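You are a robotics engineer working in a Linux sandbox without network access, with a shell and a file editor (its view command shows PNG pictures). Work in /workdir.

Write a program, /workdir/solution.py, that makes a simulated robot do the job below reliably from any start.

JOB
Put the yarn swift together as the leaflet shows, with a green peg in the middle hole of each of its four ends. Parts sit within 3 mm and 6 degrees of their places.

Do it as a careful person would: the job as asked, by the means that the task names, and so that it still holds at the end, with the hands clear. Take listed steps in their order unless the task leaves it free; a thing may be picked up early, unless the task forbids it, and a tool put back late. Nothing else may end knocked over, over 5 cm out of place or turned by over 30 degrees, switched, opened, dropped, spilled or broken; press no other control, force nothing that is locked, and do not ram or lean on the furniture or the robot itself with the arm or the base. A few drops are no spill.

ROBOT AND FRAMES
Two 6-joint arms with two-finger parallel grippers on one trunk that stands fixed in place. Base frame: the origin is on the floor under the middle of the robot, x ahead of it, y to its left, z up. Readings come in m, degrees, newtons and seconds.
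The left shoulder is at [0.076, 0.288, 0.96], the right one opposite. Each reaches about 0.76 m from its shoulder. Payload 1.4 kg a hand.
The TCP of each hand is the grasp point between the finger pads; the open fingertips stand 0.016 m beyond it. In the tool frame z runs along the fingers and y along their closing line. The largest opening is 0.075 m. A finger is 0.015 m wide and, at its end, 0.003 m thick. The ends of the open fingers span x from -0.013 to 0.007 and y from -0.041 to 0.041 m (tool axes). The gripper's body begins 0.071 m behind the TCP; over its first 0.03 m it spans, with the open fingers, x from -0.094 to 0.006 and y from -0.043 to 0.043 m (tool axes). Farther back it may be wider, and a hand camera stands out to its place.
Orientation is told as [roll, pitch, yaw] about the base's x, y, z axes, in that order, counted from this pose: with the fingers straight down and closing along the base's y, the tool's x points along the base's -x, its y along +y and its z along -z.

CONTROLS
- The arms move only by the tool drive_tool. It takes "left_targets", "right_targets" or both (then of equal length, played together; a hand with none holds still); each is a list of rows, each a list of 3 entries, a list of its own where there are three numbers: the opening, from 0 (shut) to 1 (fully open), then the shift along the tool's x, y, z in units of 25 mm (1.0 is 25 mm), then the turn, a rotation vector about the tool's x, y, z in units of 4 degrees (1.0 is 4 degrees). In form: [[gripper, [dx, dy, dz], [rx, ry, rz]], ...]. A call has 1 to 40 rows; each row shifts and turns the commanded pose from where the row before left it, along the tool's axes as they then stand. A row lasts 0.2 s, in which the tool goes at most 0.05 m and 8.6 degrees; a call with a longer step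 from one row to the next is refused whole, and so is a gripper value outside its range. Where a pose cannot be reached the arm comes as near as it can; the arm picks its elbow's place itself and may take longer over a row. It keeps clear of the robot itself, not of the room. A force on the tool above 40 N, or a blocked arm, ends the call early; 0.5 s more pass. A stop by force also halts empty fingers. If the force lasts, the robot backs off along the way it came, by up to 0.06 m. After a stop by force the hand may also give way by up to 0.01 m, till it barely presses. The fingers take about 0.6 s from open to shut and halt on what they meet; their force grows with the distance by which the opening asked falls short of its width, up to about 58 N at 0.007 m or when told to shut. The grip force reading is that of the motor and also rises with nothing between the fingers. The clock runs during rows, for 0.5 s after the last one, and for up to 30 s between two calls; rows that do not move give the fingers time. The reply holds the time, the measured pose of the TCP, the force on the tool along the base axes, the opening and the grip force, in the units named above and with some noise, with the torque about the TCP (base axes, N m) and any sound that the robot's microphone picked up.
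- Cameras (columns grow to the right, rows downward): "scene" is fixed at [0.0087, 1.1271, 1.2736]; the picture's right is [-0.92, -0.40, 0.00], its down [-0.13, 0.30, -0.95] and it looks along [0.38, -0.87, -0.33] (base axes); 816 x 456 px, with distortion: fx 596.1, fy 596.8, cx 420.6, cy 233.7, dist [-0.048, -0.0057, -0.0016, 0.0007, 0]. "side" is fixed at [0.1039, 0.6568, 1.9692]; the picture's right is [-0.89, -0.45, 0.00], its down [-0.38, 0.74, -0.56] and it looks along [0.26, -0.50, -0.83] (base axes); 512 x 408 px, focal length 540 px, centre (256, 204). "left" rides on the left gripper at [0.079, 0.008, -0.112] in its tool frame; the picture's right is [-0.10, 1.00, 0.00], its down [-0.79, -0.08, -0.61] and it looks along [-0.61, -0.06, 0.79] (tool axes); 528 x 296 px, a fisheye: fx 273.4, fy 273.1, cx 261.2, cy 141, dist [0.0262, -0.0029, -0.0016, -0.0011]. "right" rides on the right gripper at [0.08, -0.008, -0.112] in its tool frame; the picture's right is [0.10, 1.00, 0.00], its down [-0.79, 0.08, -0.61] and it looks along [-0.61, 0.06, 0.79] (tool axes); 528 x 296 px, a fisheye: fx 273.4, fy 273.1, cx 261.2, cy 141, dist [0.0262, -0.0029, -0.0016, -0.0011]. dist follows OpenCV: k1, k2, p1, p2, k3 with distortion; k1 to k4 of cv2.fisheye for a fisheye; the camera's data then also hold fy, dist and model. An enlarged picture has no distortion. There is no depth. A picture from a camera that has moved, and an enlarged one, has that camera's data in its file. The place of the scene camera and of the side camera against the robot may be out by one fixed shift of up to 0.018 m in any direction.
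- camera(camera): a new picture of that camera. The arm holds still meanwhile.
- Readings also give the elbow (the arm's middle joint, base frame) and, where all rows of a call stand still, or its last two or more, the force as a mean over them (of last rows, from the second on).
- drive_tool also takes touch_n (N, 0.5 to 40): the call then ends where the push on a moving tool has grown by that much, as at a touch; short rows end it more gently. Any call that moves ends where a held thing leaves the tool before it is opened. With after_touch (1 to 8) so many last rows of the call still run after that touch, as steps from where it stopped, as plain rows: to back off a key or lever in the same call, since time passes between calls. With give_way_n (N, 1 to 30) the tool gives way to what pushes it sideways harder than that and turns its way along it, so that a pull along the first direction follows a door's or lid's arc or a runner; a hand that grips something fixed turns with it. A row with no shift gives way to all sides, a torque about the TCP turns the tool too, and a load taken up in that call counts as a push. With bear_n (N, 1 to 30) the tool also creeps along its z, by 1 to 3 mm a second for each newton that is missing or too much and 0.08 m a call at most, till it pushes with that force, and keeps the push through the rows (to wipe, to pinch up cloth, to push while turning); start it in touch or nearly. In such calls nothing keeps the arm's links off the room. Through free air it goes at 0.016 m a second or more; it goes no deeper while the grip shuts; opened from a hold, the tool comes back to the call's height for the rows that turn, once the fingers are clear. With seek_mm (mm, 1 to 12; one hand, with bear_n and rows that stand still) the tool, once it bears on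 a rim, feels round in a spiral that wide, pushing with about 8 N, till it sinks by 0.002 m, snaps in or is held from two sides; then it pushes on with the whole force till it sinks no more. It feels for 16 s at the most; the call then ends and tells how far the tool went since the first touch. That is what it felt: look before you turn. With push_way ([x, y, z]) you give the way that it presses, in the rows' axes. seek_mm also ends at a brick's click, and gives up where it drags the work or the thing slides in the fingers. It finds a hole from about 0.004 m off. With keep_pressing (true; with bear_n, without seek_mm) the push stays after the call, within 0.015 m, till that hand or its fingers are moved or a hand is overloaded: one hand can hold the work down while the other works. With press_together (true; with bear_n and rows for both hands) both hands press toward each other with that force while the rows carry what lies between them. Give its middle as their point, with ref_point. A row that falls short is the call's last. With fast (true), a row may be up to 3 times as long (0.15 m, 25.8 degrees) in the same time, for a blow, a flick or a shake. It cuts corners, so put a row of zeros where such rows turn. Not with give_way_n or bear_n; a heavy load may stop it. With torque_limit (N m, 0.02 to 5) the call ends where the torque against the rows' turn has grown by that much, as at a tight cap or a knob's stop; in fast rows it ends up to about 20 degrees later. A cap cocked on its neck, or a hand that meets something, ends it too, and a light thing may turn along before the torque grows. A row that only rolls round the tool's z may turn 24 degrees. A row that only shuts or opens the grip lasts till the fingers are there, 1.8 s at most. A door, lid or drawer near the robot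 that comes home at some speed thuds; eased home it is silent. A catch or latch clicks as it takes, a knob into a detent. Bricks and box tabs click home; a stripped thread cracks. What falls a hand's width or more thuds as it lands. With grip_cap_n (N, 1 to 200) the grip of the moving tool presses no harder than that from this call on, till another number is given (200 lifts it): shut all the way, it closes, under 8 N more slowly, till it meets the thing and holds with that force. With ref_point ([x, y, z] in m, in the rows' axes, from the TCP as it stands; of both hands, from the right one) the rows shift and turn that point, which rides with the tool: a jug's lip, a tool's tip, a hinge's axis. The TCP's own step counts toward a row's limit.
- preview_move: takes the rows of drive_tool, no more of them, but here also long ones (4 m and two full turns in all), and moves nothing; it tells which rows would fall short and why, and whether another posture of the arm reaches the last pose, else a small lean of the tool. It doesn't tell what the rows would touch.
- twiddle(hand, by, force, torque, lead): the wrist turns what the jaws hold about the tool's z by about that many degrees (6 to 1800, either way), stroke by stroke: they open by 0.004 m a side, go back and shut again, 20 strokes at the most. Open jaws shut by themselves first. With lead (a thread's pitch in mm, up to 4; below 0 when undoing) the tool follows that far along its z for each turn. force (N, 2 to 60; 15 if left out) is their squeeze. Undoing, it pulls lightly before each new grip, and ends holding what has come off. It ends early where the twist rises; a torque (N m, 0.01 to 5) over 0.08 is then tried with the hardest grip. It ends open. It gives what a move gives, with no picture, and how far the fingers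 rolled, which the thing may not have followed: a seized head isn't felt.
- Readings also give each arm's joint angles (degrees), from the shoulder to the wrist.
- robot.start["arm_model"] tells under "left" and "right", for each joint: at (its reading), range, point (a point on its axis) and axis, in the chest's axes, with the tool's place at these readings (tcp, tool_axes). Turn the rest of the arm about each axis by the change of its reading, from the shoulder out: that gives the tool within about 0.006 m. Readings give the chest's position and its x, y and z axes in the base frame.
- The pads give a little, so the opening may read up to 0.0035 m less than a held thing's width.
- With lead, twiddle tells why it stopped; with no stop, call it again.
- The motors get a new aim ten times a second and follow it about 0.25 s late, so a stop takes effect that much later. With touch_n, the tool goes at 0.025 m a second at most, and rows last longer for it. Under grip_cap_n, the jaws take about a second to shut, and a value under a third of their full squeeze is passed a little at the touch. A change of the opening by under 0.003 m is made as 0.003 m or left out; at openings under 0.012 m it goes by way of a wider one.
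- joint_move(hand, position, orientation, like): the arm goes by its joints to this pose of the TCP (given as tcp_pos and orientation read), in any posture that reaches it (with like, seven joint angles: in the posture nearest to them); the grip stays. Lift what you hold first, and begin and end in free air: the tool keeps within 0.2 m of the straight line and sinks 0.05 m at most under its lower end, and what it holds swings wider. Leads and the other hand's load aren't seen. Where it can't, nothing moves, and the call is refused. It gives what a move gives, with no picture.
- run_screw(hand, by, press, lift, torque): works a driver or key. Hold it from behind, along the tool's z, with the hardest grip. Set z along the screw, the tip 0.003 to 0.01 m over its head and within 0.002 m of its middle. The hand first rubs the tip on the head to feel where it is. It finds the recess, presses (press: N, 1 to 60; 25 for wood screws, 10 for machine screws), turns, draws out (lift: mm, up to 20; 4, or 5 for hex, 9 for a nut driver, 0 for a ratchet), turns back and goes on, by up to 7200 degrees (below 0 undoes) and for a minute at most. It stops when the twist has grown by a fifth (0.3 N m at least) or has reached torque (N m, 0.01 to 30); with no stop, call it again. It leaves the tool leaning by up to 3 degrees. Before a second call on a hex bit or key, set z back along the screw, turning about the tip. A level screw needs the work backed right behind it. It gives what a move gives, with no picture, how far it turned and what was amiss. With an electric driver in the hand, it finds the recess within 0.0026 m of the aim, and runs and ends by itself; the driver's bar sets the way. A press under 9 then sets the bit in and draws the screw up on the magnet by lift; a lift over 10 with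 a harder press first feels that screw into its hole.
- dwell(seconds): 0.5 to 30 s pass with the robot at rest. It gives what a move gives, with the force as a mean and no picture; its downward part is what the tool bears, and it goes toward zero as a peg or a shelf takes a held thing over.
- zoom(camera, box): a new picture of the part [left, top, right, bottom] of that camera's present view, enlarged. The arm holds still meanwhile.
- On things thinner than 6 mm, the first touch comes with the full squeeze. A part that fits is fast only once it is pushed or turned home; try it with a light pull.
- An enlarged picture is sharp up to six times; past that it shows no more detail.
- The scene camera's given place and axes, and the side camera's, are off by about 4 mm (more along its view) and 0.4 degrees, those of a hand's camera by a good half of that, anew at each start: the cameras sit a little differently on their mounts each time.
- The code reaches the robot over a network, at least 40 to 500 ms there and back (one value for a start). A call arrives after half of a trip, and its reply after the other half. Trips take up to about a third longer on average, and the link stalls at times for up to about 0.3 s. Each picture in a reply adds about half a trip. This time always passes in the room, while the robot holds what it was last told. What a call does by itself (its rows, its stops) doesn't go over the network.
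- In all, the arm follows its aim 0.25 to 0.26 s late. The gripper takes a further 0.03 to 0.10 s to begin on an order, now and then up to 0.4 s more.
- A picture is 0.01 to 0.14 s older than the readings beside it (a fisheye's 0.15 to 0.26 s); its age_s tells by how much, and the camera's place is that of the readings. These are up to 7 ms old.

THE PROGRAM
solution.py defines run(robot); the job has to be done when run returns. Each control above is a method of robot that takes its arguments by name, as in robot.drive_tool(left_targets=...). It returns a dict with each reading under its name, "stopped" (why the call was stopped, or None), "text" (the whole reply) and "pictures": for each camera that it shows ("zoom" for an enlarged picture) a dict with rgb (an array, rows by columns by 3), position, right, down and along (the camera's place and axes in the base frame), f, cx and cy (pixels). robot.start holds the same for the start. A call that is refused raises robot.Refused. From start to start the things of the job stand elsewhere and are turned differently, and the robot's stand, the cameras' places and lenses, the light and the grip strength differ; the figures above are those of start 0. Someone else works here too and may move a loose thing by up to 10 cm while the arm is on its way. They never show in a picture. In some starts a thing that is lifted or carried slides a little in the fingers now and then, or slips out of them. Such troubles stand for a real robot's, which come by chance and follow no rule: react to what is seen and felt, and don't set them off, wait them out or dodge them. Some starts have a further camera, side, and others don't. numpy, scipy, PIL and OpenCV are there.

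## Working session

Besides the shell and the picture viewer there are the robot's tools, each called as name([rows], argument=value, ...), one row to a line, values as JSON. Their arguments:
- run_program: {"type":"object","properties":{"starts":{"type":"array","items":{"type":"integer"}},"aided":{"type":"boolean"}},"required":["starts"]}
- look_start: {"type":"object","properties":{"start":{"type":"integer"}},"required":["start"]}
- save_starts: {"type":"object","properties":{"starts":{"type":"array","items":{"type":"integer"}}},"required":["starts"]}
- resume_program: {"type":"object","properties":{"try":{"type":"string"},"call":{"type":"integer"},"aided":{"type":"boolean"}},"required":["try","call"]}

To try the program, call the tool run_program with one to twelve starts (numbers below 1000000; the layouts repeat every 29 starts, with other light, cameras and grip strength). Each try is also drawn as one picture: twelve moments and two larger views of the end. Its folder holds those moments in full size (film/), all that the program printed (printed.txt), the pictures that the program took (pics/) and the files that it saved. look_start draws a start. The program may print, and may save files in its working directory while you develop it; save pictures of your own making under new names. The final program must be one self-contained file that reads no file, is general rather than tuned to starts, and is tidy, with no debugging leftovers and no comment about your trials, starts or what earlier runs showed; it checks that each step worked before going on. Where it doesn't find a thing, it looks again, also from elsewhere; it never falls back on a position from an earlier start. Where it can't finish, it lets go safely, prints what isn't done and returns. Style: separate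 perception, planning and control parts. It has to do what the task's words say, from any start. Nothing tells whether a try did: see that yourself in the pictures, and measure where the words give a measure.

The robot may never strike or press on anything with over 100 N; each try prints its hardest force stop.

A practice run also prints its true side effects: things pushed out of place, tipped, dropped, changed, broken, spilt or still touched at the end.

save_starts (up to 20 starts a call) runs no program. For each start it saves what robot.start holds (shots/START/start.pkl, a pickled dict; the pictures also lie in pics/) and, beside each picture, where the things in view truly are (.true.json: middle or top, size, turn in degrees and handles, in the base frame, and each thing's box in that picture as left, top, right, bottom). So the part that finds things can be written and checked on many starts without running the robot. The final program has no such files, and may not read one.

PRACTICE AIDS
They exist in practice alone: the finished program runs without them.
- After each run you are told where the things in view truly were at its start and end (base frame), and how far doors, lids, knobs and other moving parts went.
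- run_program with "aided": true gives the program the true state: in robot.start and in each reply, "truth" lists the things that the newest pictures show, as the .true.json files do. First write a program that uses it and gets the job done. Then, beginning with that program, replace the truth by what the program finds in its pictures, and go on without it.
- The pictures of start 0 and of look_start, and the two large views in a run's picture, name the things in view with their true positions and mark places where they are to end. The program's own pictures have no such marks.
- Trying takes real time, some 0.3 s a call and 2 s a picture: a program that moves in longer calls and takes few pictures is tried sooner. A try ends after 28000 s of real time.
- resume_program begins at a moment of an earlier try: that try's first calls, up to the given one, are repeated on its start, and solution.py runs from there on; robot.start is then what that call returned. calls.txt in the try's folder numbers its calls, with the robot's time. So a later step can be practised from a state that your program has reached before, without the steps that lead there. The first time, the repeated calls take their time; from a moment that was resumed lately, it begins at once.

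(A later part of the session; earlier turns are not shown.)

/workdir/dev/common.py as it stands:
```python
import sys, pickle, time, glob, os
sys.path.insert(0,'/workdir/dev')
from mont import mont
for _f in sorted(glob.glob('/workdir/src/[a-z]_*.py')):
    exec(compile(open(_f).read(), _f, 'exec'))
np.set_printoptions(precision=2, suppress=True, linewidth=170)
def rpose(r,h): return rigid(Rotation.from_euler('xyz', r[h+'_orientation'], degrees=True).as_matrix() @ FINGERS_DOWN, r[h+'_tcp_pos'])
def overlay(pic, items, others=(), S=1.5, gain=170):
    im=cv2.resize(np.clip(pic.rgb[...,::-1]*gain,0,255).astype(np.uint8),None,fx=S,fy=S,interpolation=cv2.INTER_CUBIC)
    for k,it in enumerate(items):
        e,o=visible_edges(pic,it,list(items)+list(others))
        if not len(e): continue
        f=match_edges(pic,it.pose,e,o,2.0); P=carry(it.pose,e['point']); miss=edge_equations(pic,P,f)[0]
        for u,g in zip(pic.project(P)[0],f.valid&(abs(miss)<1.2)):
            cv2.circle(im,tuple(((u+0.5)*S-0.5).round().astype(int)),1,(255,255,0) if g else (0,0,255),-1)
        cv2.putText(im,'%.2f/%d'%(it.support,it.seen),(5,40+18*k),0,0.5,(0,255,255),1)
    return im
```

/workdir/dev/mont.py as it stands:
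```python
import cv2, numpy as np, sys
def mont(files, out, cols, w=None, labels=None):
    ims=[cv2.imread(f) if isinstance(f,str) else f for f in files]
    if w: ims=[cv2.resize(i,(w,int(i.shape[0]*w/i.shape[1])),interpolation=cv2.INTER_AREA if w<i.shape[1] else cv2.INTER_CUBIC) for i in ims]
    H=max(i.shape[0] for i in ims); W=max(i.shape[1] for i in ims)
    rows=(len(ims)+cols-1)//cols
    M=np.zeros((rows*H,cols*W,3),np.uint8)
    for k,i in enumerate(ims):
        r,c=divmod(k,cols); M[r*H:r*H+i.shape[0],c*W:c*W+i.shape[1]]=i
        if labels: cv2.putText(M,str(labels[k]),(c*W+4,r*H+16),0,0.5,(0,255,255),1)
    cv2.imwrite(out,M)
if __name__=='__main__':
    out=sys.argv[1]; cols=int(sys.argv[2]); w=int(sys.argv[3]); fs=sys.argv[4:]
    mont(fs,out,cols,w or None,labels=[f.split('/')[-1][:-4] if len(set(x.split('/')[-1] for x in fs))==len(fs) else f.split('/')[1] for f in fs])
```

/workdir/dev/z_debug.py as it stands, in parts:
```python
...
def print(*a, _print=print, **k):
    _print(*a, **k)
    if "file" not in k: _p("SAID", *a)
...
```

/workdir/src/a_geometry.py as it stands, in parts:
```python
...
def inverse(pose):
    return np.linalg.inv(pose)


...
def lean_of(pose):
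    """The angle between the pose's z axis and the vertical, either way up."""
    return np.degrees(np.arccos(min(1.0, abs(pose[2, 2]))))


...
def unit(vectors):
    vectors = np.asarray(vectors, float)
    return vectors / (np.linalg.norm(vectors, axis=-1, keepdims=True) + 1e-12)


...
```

```bash
cd /workdir/dev && cat > t108.py <<'E'
from common import *
import collections
D=sum([pickle.load(open(f,'rb')) for f in ('ease_071_060.pkl','ease_067_065.pkl')],[])
def vals(d):
    loc=inverse(d['seat'])@d['peg']; raw=loc[2,3]; sight=unit(d['seat'][:3,:3].T@(d['peg'][:3,3]-d['eye'])); o=loc[:3,3]
    s=-(o[:2]@sight[:2])/(sight[:2]@sight[:2]); cor=raw+s*sight[2]
    dip=(d['level']-d['seat'])[2,3]
    tr=np.nan if not d['true'] else d['true']['centre'][2]-0.822
    out=unit((d['seat'][:3,3]-d['hub'])*(1,1,0))
    tilt=-(d['slopes'][d['host']]-d['rest'][d['host']])@out*0.105 if d['host'] in d['rest'] else np.nan
    return dict(raw=1e3*raw,cor=1e3*cor,dip=1e3*dip,tr=1e3*tr,tilt=1e3*tilt,el=np.degrees(np.arcsin(-sight[2])),lean=lean_of(loc),dbt=np.degrees(np.sqrt(d['doubt'][d['host']][4,4])),seen=d['host'] in d['seen'],opp=np.nan if d['opp'] is None else 1e3*(d['opp']-0.822))
if __name__=='__main__':
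  for kind in ('grip','ease'):
    V=[(d,vals(d)) for d in D if d['kind']==kind]
    W=[(d,v) for d,v in V if v['seen'] and np.isfinite(v['tr'])]
    print(kind,len(V),len(W),'elev',np.percentile([v['el'] for d,v in W],[0,50,100]),'doubt',np.percentile([v['dbt'] for d,v in W],[5,25,50,75,95,100]))
    for nm,f in (('raw',lambda v:v['raw']),('cor',lambda v:v['cor']),('half',lambda v:(v['cor']+v['raw'])/2)):
        e=np.array([f(v)-v['tilt']-v['tr'] for d,v in W]); print('  ',nm,'mean %.2f sd %.2f'%(np.nanmean(e),np.nanstd(e)),np.nanpercentile(e,[0,2,10,50,90,98,100]))
    for lo,hi in ((0,.2),(.2,.3),(.3,.4),(.4,.5),(.5,9)):
        e=np.array([v['cor']-v['tilt']-v['tr'] for d,v in W if lo<=v['dbt']<hi]); 
        if len(e): print('   doubt',lo,hi,len(e),'mean %.2f sd %.2f'%(np.nanmean(e),np.nanstd(e)))
    if kind=='grip': print('   true lift at grip',collections.Counter(round(v['tr']) for d,v in W))
    for d,v in V:
        if abs(v['raw']-v['cor'])>0.9 or abs(v['cor']-v['tilt']-v['tr'])>1.2 or not v['seen']: print('     ',d['run'],d['n'],' '.join('%s %.2f'%kv for kv in v.items()))
E
python3 t108.py | cut -c1-200
```

```text
grip 67 66 elev [29.77 47.76 57.38] doubt [0.06 0.07 0.19 0.28 0.46 0.59]
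   raw mean 0.28 sd 0.49 [-1.36 -1.02 -0.1   0.23  0.77  1.07  2.24]
   cor mean 0.02 sd 0.39 [-2.44 -0.54 -0.24  0.05  0.29  0.62  1.02]
   half mean 0.15 sd 0.39 [-1.9  -0.55 -0.11  0.14  0.5   0.77  1.63]
   doubt 0 0.2 35 mean -0.05 sd 0.46
   doubt 0.2 0.3 20 mean 0.07 sd 0.24
   doubt 0.3 0.4 1 mean -0.09 sd 0.00
   doubt 0.4 0.5 9 mean 0.21 sd 0.32
   doubt 0.5 9 1 mean -0.05 sd 0.00
   true lift at grip Counter({0: 63, -2: 2, 1: 1})
      /071_start48 208 raw -0.28 cor 32.11 dip 0.00 tr 0.00 tilt -0.98 el 40.83 lean 0.63 dbt 0.78 seen 0.00 opp nan
      /071_start51 221 raw -0.67 cor 0.28 dip 0.16 tr 0.00 tilt -0.07 el 37.40 lean 1.85 dbt 0.06 seen 1.00 opp nan
      /071_start52 322 raw -0.86 cor 0.32 dip 0.15 tr 0.00 tilt 0.34 el 36.28 lean 1.98 dbt 0.07 seen 1.00 opp nan
      /071_start54 359 raw 2.09 cor 0.87 dip 0.09 tr 0.00 tilt -0.15 el 48.28 lean 3.72 dbt 0.45 seen 1.00 opp nan
      067_start210 238 raw 0.88 cor -0.11 dip 0.56 tr 0.00 tilt 0.11 el 47.88 lean 0.89 dbt 0.10 seen 1.00 opp nan
      067_start213 248 raw -1.08 cor -2.16 dip 0.03 tr 0.00 tilt 0.28 el 30.99 lean 0.12 dbt 0.20 seen 1.00 opp nan
ease 190 188 elev [29.57 47.35 57.46] doubt [0.06 0.08 0.2  0.27 0.48 0.52]
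   raw mean 0.39 sd 0.86 [-1.49 -0.93 -0.31  0.31  1.    3.19  4.77]
   cor mean 0.09 sd 0.70 [-1.56 -0.74 -0.52 -0.01  0.54  3.08  4.79]
   half mean 0.24 sd 0.72 [-1.1  -0.78 -0.36  0.16  0.67  3.1   4.03]
   doubt 0 0.2 94 mean 0.01 sd 0.61
   doubt 0.2 0.3 57 mean -0.10 sd 0.42
   doubt 0.3 0.4 10 mean 0.22 sd 0.53
   doubt 0.4 0.5 23 mean 0.83 sd 1.13
   doubt 0.5 9 4 mean 0.15 sd 0.34
      060_start159 274 raw 0.93 cor 0.02 dip 0.39 tr 0.00 tilt 0.05 el 41.27 lean 1.44 dbt 0.09 seen 1.00 opp nan
      060_start178 320 raw 1.57 cor 0.23 dip 2.06 tr -1.00 tilt 1.91 el 49.22 lean 1.61 dbt 0.09 seen 1.00 opp nan
      060_start178 322 raw 2.65 cor 1.22 dip 0.12 tr 2.00 tilt -0.19 el 49.11 lean 1.49 dbt 0.09 seen 1.00 opp nan
      060_start178 324 raw 1.39 cor 0.02 dip 0.76 tr 0.00 tilt 0.56 el 49.38 lean 1.68 dbt 0.09 seen 1.00 opp nan
      060_start178 326 raw 1.30 cor 0.06 dip 0.27 tr 0.00 tilt 0.00 el 49.26 lean 1.47 dbt 0.08 seen 1.00 opp nan
      060_start181 283 raw -0.91 cor 1.00 dip -1.24 tr 0.00 tilt -0.27 el 48.16 lean 0.77 dbt 0.36 seen 1.00 opp 0.00
      060_start183 297 raw 2.54 cor 1.26 dip 0.23 tr 2.00 tilt -0.15 el 47.14 lean 1.46 dbt 0.14 seen 1.00 opp 0.00
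      060_start183 299 raw 1.70 cor 0.58 dip 0.14 tr 1.00 tilt -0.20 el 47.37 lean 1.18 dbt 0.14 seen 1.00 opp 0.00
      /071_start48 214 raw 0.11 cor 32.66 dip 0.00 tr 0.00 tilt -0.98 el 40.74 lean 0.88 dbt 0.78 seen 0.00 opp nan
      /071_start52 299 raw 0.79 cor -0.20 dip 0.76 tr 0.00 tilt 0.16 el 48.88 lean 0.45 dbt 0.09 seen 1.00 opp nan
      /071_start52 346 raw -0.88 cor 0.40 dip 0.31 tr 0.00 tilt 0.51 el 36.29 lean 1.95 dbt 0.08 seen 1.00 opp 0.00
      /071_start52 348 raw -0.01 cor 1.20 dip -0.11 tr 1.00 tilt 0.15 el 36.28 lean 1.93 dbt 0.08 seen 1.00 opp 0.00
      /071_start54 388 raw 2.24 cor 0.92 dip 0.18 tr 0.00 tilt -0.04 el 48.37 lean 3.60 dbt 0.45 seen 1.00 opp 0.00
      /071_start54 390 raw 2.27 cor 0.91 dip 0.42 tr 0.00 tilt 0.16 el 48.52 lean 3.50 dbt 0.45 seen 1.00 opp 0.00
      /071_start54 392 raw 2.63 cor 1.15 dip 2.38 tr -2.00 tilt 1.90 el 49.63 lean 2.46 dbt 0.48 seen 1.00 opp 3.00
      /071_start54 394 raw 2.64 cor 1.13 dip 2.30 tr -2.00 tilt -0.07 el 49.66 lean 2.48 dbt 0.46 seen 1.00 opp 3.00
      /071_start54 396 raw 2.60 cor 1.13 dip 2.15 tr -2.00 tilt -0.17 el 49.63 lean 2.55 dbt 0.46 seen 1.00 opp 3.00
      /071_start54 398 raw 2.58 cor 1.12 dip 2.19 tr -2.00 tilt 0.05 el 49.62 lean 2.64 dbt 0.43 seen 1.00 opp 3.00
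      /071_start54 400 raw 2.68 cor 1.16 dip 2.24 tr -2.00 tilt 0.05 el 49.66 lean 2.68 dbt 0.43 seen 1.00 opp 4.00
      065_start186 285 raw -0.19 cor 0.95 dip -0.34 tr 1.00 tilt 0.08 el 41.96 lean 1.29 dbt 0.21 seen 1.00 opp 0.00
      065_start189 311 raw -0.53 cor 0.46 dip -0.98 tr 0.00 tilt -0.20 el 41.47 lean 0.86 dbt 0.28 seen 1.00 opp 0.00
      065_start190 282 raw 0.99 cor -0.04 dip 0.49 tr 0.00 tilt -0.13 el 47.61 lean 0.77 dbt 0.47 seen 1.00 opp 0.00
      065_start190 339 raw 1.03 cor 4.89 dip 0.01 tr 0.00 tilt 0.10 el 35.37 lean 3.72 dbt 0.10 seen 1.00 opp 0.00
      065_start192 449 raw 3.83 cor 2.55 dip -0.66 tr 3.00 tilt -0.16 el 46.63 lean 3.39 dbt 0.24 seen 1.00 opp 0.00
      065_start192 451 raw 2.84 cor 1.60 dip -0.35 tr 2.00 tilt -0.04 el 46.77 lean 3.32 dbt 0.24 seen 1.00 opp 0.00
      065_start192 453 raw 2.16 cor 1.10 dip -0.28 tr 1.00 tilt 0.06 el 46.72 lean 3.43 dbt 0.24 seen 1.00 opp 0.00
      065_start192 455 raw 1.92 cor 0.76 dip -0.26 tr 1.00 tilt 0.03 el 46.68 lean 3.45 dbt 0.23 seen 1.00 opp 0.00
      065_start205 247 raw 1.01 cor -0.02 dip 0.10 tr 0.00 tilt -0.06 el 41.19 lean 1.66 dbt 0.09 seen 1.00 opp nan
      065_start206 339 raw 2.96 cor 1.61 dip -1.02 tr 4.00 tilt -0.84 el 46.69 lean 0.59 dbt 0.30 seen 1.00 opp 0.00
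      065_start207 399 raw 3.17 cor 2.15 dip 0.29 tr 2.00 tilt -0.09 el 42.11 lean 1.67 dbt 0.33 seen 1.00 opp 0.00
      067_start213 277 raw -0.96 cor -1.01 dip 0.00 tr 0.00 tilt 0.31 el 30.90 lean 0.14 dbt 0.21 seen 0.00 opp 0.00
      067_start214 361 raw 1.32 cor 0.34 dip 0.23 tr 1.00 tilt -0.01 el 48.19 lean 0.90 dbt 0.08 seen 1.00 opp nan
      067_start216 253 raw 0.80 cor -0.19 dip 0.19 tr 0.00 tilt -0.08 el 48.19 lean 0.55 dbt 0.08 seen 1.00 opp nan
```

```bash
cd /workdir/dev && cat > t109.py <<'E'
from t108 import *
G=collections.defaultdict(list)
for d in D:
    if d['kind']=='lone': G[d['run'],d['k']].append((d,vals(d)))
for (run,k),L in G.items():
    dips=[v['dip'] for d,v in L]; last=L[-1][1]
    free=[v['dip'] for d,v in L if v['raw']>18.5] or dips[:1]
    print(run,k,'n%2d'%len(L),'base %.2f med %.2f'%(np.median(free),np.median(dips)),'| last raw %.2f cor %.2f dip %.2f true %.0f dbt %.2f'%(last['raw'],last['cor'],last['dip'],last['tr'],last['dbt']),'| dips',' '.join('%.1f'%x for x in dips[-9:]))
E
python3 t109.py | cut -c1-170
```

```text
060_start158 1 n14 base -1.23 med -0.76 | last raw 1.66 cor 1.76 dip -0.51 true 2 dbt 0.17 | dips -0.7 -0.7 -0.6 -0.8 -0.7 -0.6 -0.7 -0.8 -0.5
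060_start159 1 n14 base -0.06 med 0.03 | last raw 0.13 cor -0.03 dip 0.18 true 0 dbt 0.20 | dips 0.0 -0.1 0.2 0.1 0.1 0.2 0.0 0.2 0.2
060_start174 1 n11 base -0.60 med -0.34 | last raw -0.28 cor 0.32 dip -0.04 true 0 dbt 0.20 | dips -0.5 -0.4 -0.3 -0.4 -0.3 -0.3 -0.3 -0.3 -0.0
060_start177 1 n 9 base -1.29 med -1.08 | last raw 0.34 cor 0.08 dip -0.97 true 1 dbt 0.22 | dips -1.2 -1.3 -1.3 -1.1 -1.1 -1.1 -1.1 -0.9 -1.0
060_start178 1 n11 base -0.57 med -0.42 | last raw 0.02 cor -0.07 dip 0.01 true 0 dbt 0.15 | dips -0.4 -0.4 -0.4 -0.5 -0.5 -0.4 -0.4 -0.4 0.0
060_start179 1 n 8 base -1.02 med -0.75 | last raw 1.49 cor 1.14 dip -0.73 true 1 dbt 0.22 | dips -1.0 -0.9 -0.7 -0.8 -0.7 -0.7 -0.8 -0.7
060_start180 1 n 9 base -0.96 med -0.79 | last raw 1.55 cor 1.25 dip -0.72 true 2 dbt 0.21 | dips -1.0 -0.9 -1.0 -0.9 -0.7 -0.8 -0.8 -0.7 -0.7
060_start181 1 n10 base -1.30 med -1.11 | last raw 0.12 cor 0.01 dip -0.59 true 0 dbt 0.21 | dips -1.1 -1.2 -1.2 -1.1 -1.1 -1.0 -1.1 1.1 -0.6
060_start182 1 n 9 base -0.66 med -0.56 | last raw 1.32 cor 1.11 dip -0.56 true 1 dbt 0.22 | dips -0.7 -0.6 -0.8 -0.2 -0.7 -0.5 -0.5 -0.6 -0.6
060_start183 1 n10 base -0.17 med -0.15 | last raw 1.00 cor 1.47 dip -0.21 true 2 dbt 0.20 | dips -0.2 -0.1 -0.2 -0.1 -0.2 -0.1 -0.1 1.3 -0.2
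060_start184 1 n 8 base -0.52 med -0.29 | last raw 1.34 cor 1.09 dip -0.28 true 1 dbt 0.23 | dips -0.5 -0.6 -0.3 -0.3 -0.4 -0.2 -0.2 -0.3
060_start185 1 n 8 base -1.08 med -1.04 | last raw 2.07 cor 2.12 dip -0.90 true 3 dbt 0.17 | dips -1.1 -1.2 -1.0 -1.0 -1.1 -0.9 -0.9 -0.9
/071_start24 1 n18 base -0.99 med -0.83 | last raw 1.87 cor 2.24 dip -0.41 true 3 dbt 0.24 | dips -0.8 -1.0 -0.6 -0.6 -0.6 -0.4 -0.5 -0.4 -0.4
/071_start48 1 n 8 base -0.60 med -0.44 | last raw -0.10 cor 0.10 dip 0.32 true -1 dbt 0.20 | dips -0.6 -0.6 -0.6 -0.4 -0.5 -0.4 -0.4 0.3
/071_start48 6 n11 base 0.05 med 0.10 | last raw 0.23 cor -0.04 dip -0.06 true 0 dbt 0.06 | dips -0.7 0.3 0.2 1.0 2.6 0.1 0.1 0.0 -0.1
/071_start48 7 n14 base -0.48 med -0.42 | last raw 0.67 cor 1.04 dip -0.85 true 1 dbt 0.18 | dips -0.4 -0.4 -0.4 -0.6 0.1 -0.1 1.7 -0.5 -0.8
/071_start49 1 n11 base -0.48 med -0.41 | last raw 1.40 cor 1.22 dip -0.37 true 2 dbt 0.16 | dips -0.6 -0.5 -0.5 -0.3 -0.4 -0.3 -0.3 -0.4 -0.4
/071_start50 1 n11 base -1.19 med -1.02 | last raw 0.39 cor -0.21 dip -0.86 true 1 dbt 0.17 | dips -1.2 -1.1 -1.0 -1.1 -0.9 -1.0 -0.8 -0.7 -0.9
/071_start51 1 n 9 base -0.67 med -0.48 | last raw 1.15 cor 1.78 dip -0.47 true 2 dbt 0.21 | dips -0.6 -0.7 -0.7 -0.3 -0.3 -0.5 -0.4 -0.5 -0.5
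/071_start52 1 n12 base -0.73 med -0.59 | last raw -0.10 cor 0.08 dip -0.50 true 0 dbt 0.16 | dips -0.8 -0.7 -0.6 -0.7 -0.5 -0.4 -0.5 -0.4 -0.5
/071_start53 1 n 9 base -1.24 med -0.94 | last raw 2.06 cor 2.35 dip -0.79 true 3 dbt 0.20 | dips -1.2 -1.2 -1.2 -0.9 -1.1 -0.9 -0.8 -0.9 -0.8
/071_start54 1 n13 base -0.69 med -0.78 | last raw 0.82 cor 1.59 dip -0.68 true 2 dbt 0.15 | dips -0.0 3.2 -1.0 -1.1 -1.0 -0.9 -0.8 -0.8 -0.7
/071_start55 1 n 9 base -0.71 med -0.71 | last raw 0.14 cor 0.35 dip -0.68 true 0 dbt 0.22 | dips -0.7 0.0 -0.9 -0.8 -0.8 -0.7 -0.7 -0.6 -0.7
/071_start56 1 n11 base -0.12 med -0.19 | last raw 0.27 cor 0.07 dip 0.42 true -1 dbt 0.20 | dips -0.2 -0.2 -0.2 -0.2 -0.2 -0.3 -0.2 -0.3 0.4
/071_start57 1 n11 base -0.64 med -0.64 | last raw 2.06 cor 2.13 dip -0.58 true 3 dbt 0.17 | dips -0.7 -0.6 -0.8 -0.5 -0.6 -0.7 -0.5 -0.5 -0.6
/071_start82 1 n11 base -0.85 med -0.75 | last raw 1.95 cor 2.11 dip -0.55 true 2 dbt 0.19 | dips -0.9 -0.8 -0.9 -0.3 -1.0 -0.7 -0.6 -0.6 -0.6
065_start186 1 n14 base -0.60 med -0.41 | last raw 0.21 cor -0.02 dip 0.45 true -1 dbt 0.15 | dips -0.4 -0.4 -0.3 -0.6 -0.4 -0.4 -0.4 0.9 0.4
065_start187 1 n10 base -0.79 med -0.67 | last raw 1.11 cor 1.06 dip -0.41 true 1 dbt 0.15 | dips -0.9 -0.8 -0.8 -0.6 -0.7 -0.6 -0.5 -0.5 -0.4
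065_start188 1 n14 base 0.02 med 0.06 | last raw -0.16 cor -0.24 dip 0.13 true 0 dbt 0.21 | dips -0.0 0.1 0.2 0.2 0.0 0.1 0.2 0.2 0.1
065_start189 1 n10 base -1.24 med -0.94 | last raw 1.32 cor 0.81 dip -0.70 true 1 dbt 0.22 | dips -1.3 -1.2 -0.9 -0.6 -1.1 -1.0 -0.9 -0.8 -0.7
065_start190 1 n 7 base -0.98 med -0.86 | last raw -3.64 cor 0.74 dip -0.86 true 1 dbt 0.23 | dips -1.0 -0.7 -0.9 -0.9 -0.7 -0.7 -0.9
065_start191 1 n16 base -0.50 med -0.44 | last raw 1.34 cor 0.67 dip -0.48 true 1 dbt 0.23 | dips 0.2 -0.4 -0.3 -0.4 -0.5 -0.4 -0.6 -0.4 -0.5
065_start192 1 n10 base -0.77 med -0.55 | last raw 0.87 cor -0.49 dip -0.54 true 1 dbt 0.22 | dips -0.8 -0.8 -0.6 -0.7 -0.1 -0.5 -0.5 -0.5 -0.5
065_start203 1 n12 base -0.70 med -0.53 | last raw 0.33 cor -0.00 dip -0.41 true 1 dbt 0.17 | dips -0.7 -0.5 -0.6 -0.5 -0.4 -0.6 -0.5 -0.4 -0.4
065_start204 1 n 8 base -0.43 med -0.44 | last raw 1.83 cor 1.35 dip -0.22 true 2 dbt 0.21 | dips -0.4 -0.4 -0.5 -0.4 -0.4 -0.3 -0.4 -0.2
065_start205 1 n 9 base 0.24 med 0.18 | last raw 1.22 cor 1.06 dip 0.10 true 1 dbt 0.21 | dips 0.2 0.3 0.2 0.2 0.1 0.2 0.2 0.2 0.1
065_start206 1 n 9 base -1.14 med -0.95 | last raw -0.23 cor -0.00 dip -0.46 true 0 dbt 0.22 | dips -1.1 -1.5 -1.3 -1.1 -0.9 -0.9 -0.8 -0.9 -0.5
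065_start207 1 n 8 base -0.22 med -0.34 | last raw 2.08 cor 2.24 dip -0.43 true 2 dbt 0.16 | dips -0.2 -0.0 0.0 -0.5 -0.4 -0.5 -0.3 -0.4
067_start208 1 n 6 base -1.05 med -0.73 | last raw 2.14 cor 1.80 dip -0.65 true 2 dbt 0.22 | dips -1.1 -0.8 -0.9 -0.7 -0.6 -0.6
067_start209 1 n 9 base -0.09 med -0.17 | last raw 0.67 cor 0.58 dip -0.02 true 1 dbt 0.11 | dips -0.1 -0.1 -0.2 0.4 -0.2 -0.2 -0.2 -0.2 -0.0
067_start210 1 n17 base -0.82 med -0.58 | last raw 1.36 cor 1.66 dip -0.43 true 2 dbt 0.21 | dips -0.8 -0.8 -0.7 -0.5 -0.6 -0.5 -0.5 -0.6 -0.4
067_start211 1 n12 base -0.96 med -0.64 | last raw 0.30 cor 0.49 dip -0.49 true 0 dbt 0.21 | dips -0.8 -0.6 -0.6 -0.7 -0.8 -0.6 -0.4 0.8 -0.5
067_start212 1 n10 base -0.20 med -0.21 | last raw 1.42 cor 1.52 dip -0.17 true 2 dbt 0.20 | dips -0.2 -0.3 -0.4 -0.2 -0.4 -0.1 -0.2 -0.2 -0.2
067_start213 1 n12 base -0.39 med -0.34 | last raw 0.68 cor 0.46 dip 0.08 true 1 dbt 0.22 | dips -0.3 -0.3 0.2 -0.4 -0.4 -0.3 -0.2 -0.4 0.1
067_start214 1 n13 base -1.20 med -1.06 | last raw -0.05 cor 0.11 dip 0.30 true -1 dbt 0.15 | dips -1.0 -0.5 0.0 -1.1 -1.1 -1.2 -1.0 -0.8 0.3
067_start215 1 n 7 base -0.49 med -0.42 | last raw 2.13 cor 1.75 dip -0.52 true 2 dbt 0.16 | dips -0.5 -0.5 -0.4 -0.4 -0.4 -0.4 -0.5
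067_start216 1 n 9 base -1.51 med -1.08 | last raw -0.13 cor 0.03 dip -0.80 true 1 dbt 0.15 | dips -1.5 -1.3 -1.1 -1.1 -1.1 -0.9 -0.9 -0.8 -0.8
067_start217 1 n22 base 0.11 med 0.19 | last raw 0.39 cor 0.27 dip 0.15 true 2 dbt 0.20 | dips 0.1 0.2 0.5 0.3 0.2 0.2 0.3 0.4 0.1
```

```bash
cd /workdir; ls; wc -l src/*.py; cat build.sh
```

```text
bak
build.sh
dev
pics
runs
shots
solution.py
src
start0
summ.py
   440 src/a_geometry.py
   816 src/b_perception.py
   346 src/c_planning.py
   153 src/d_control.py
   748 src/e_job.py
  2503 total
#!/bin/sh
# build.sh [final]
cd /workdir; cat src/[a-z]_*.py > solution.py
[ "$1" = final ] || cat dev/z_debug.py >> solution.py
python3 -c "import ast;ast.parse(open('/workdir/solution.py').read())"
```

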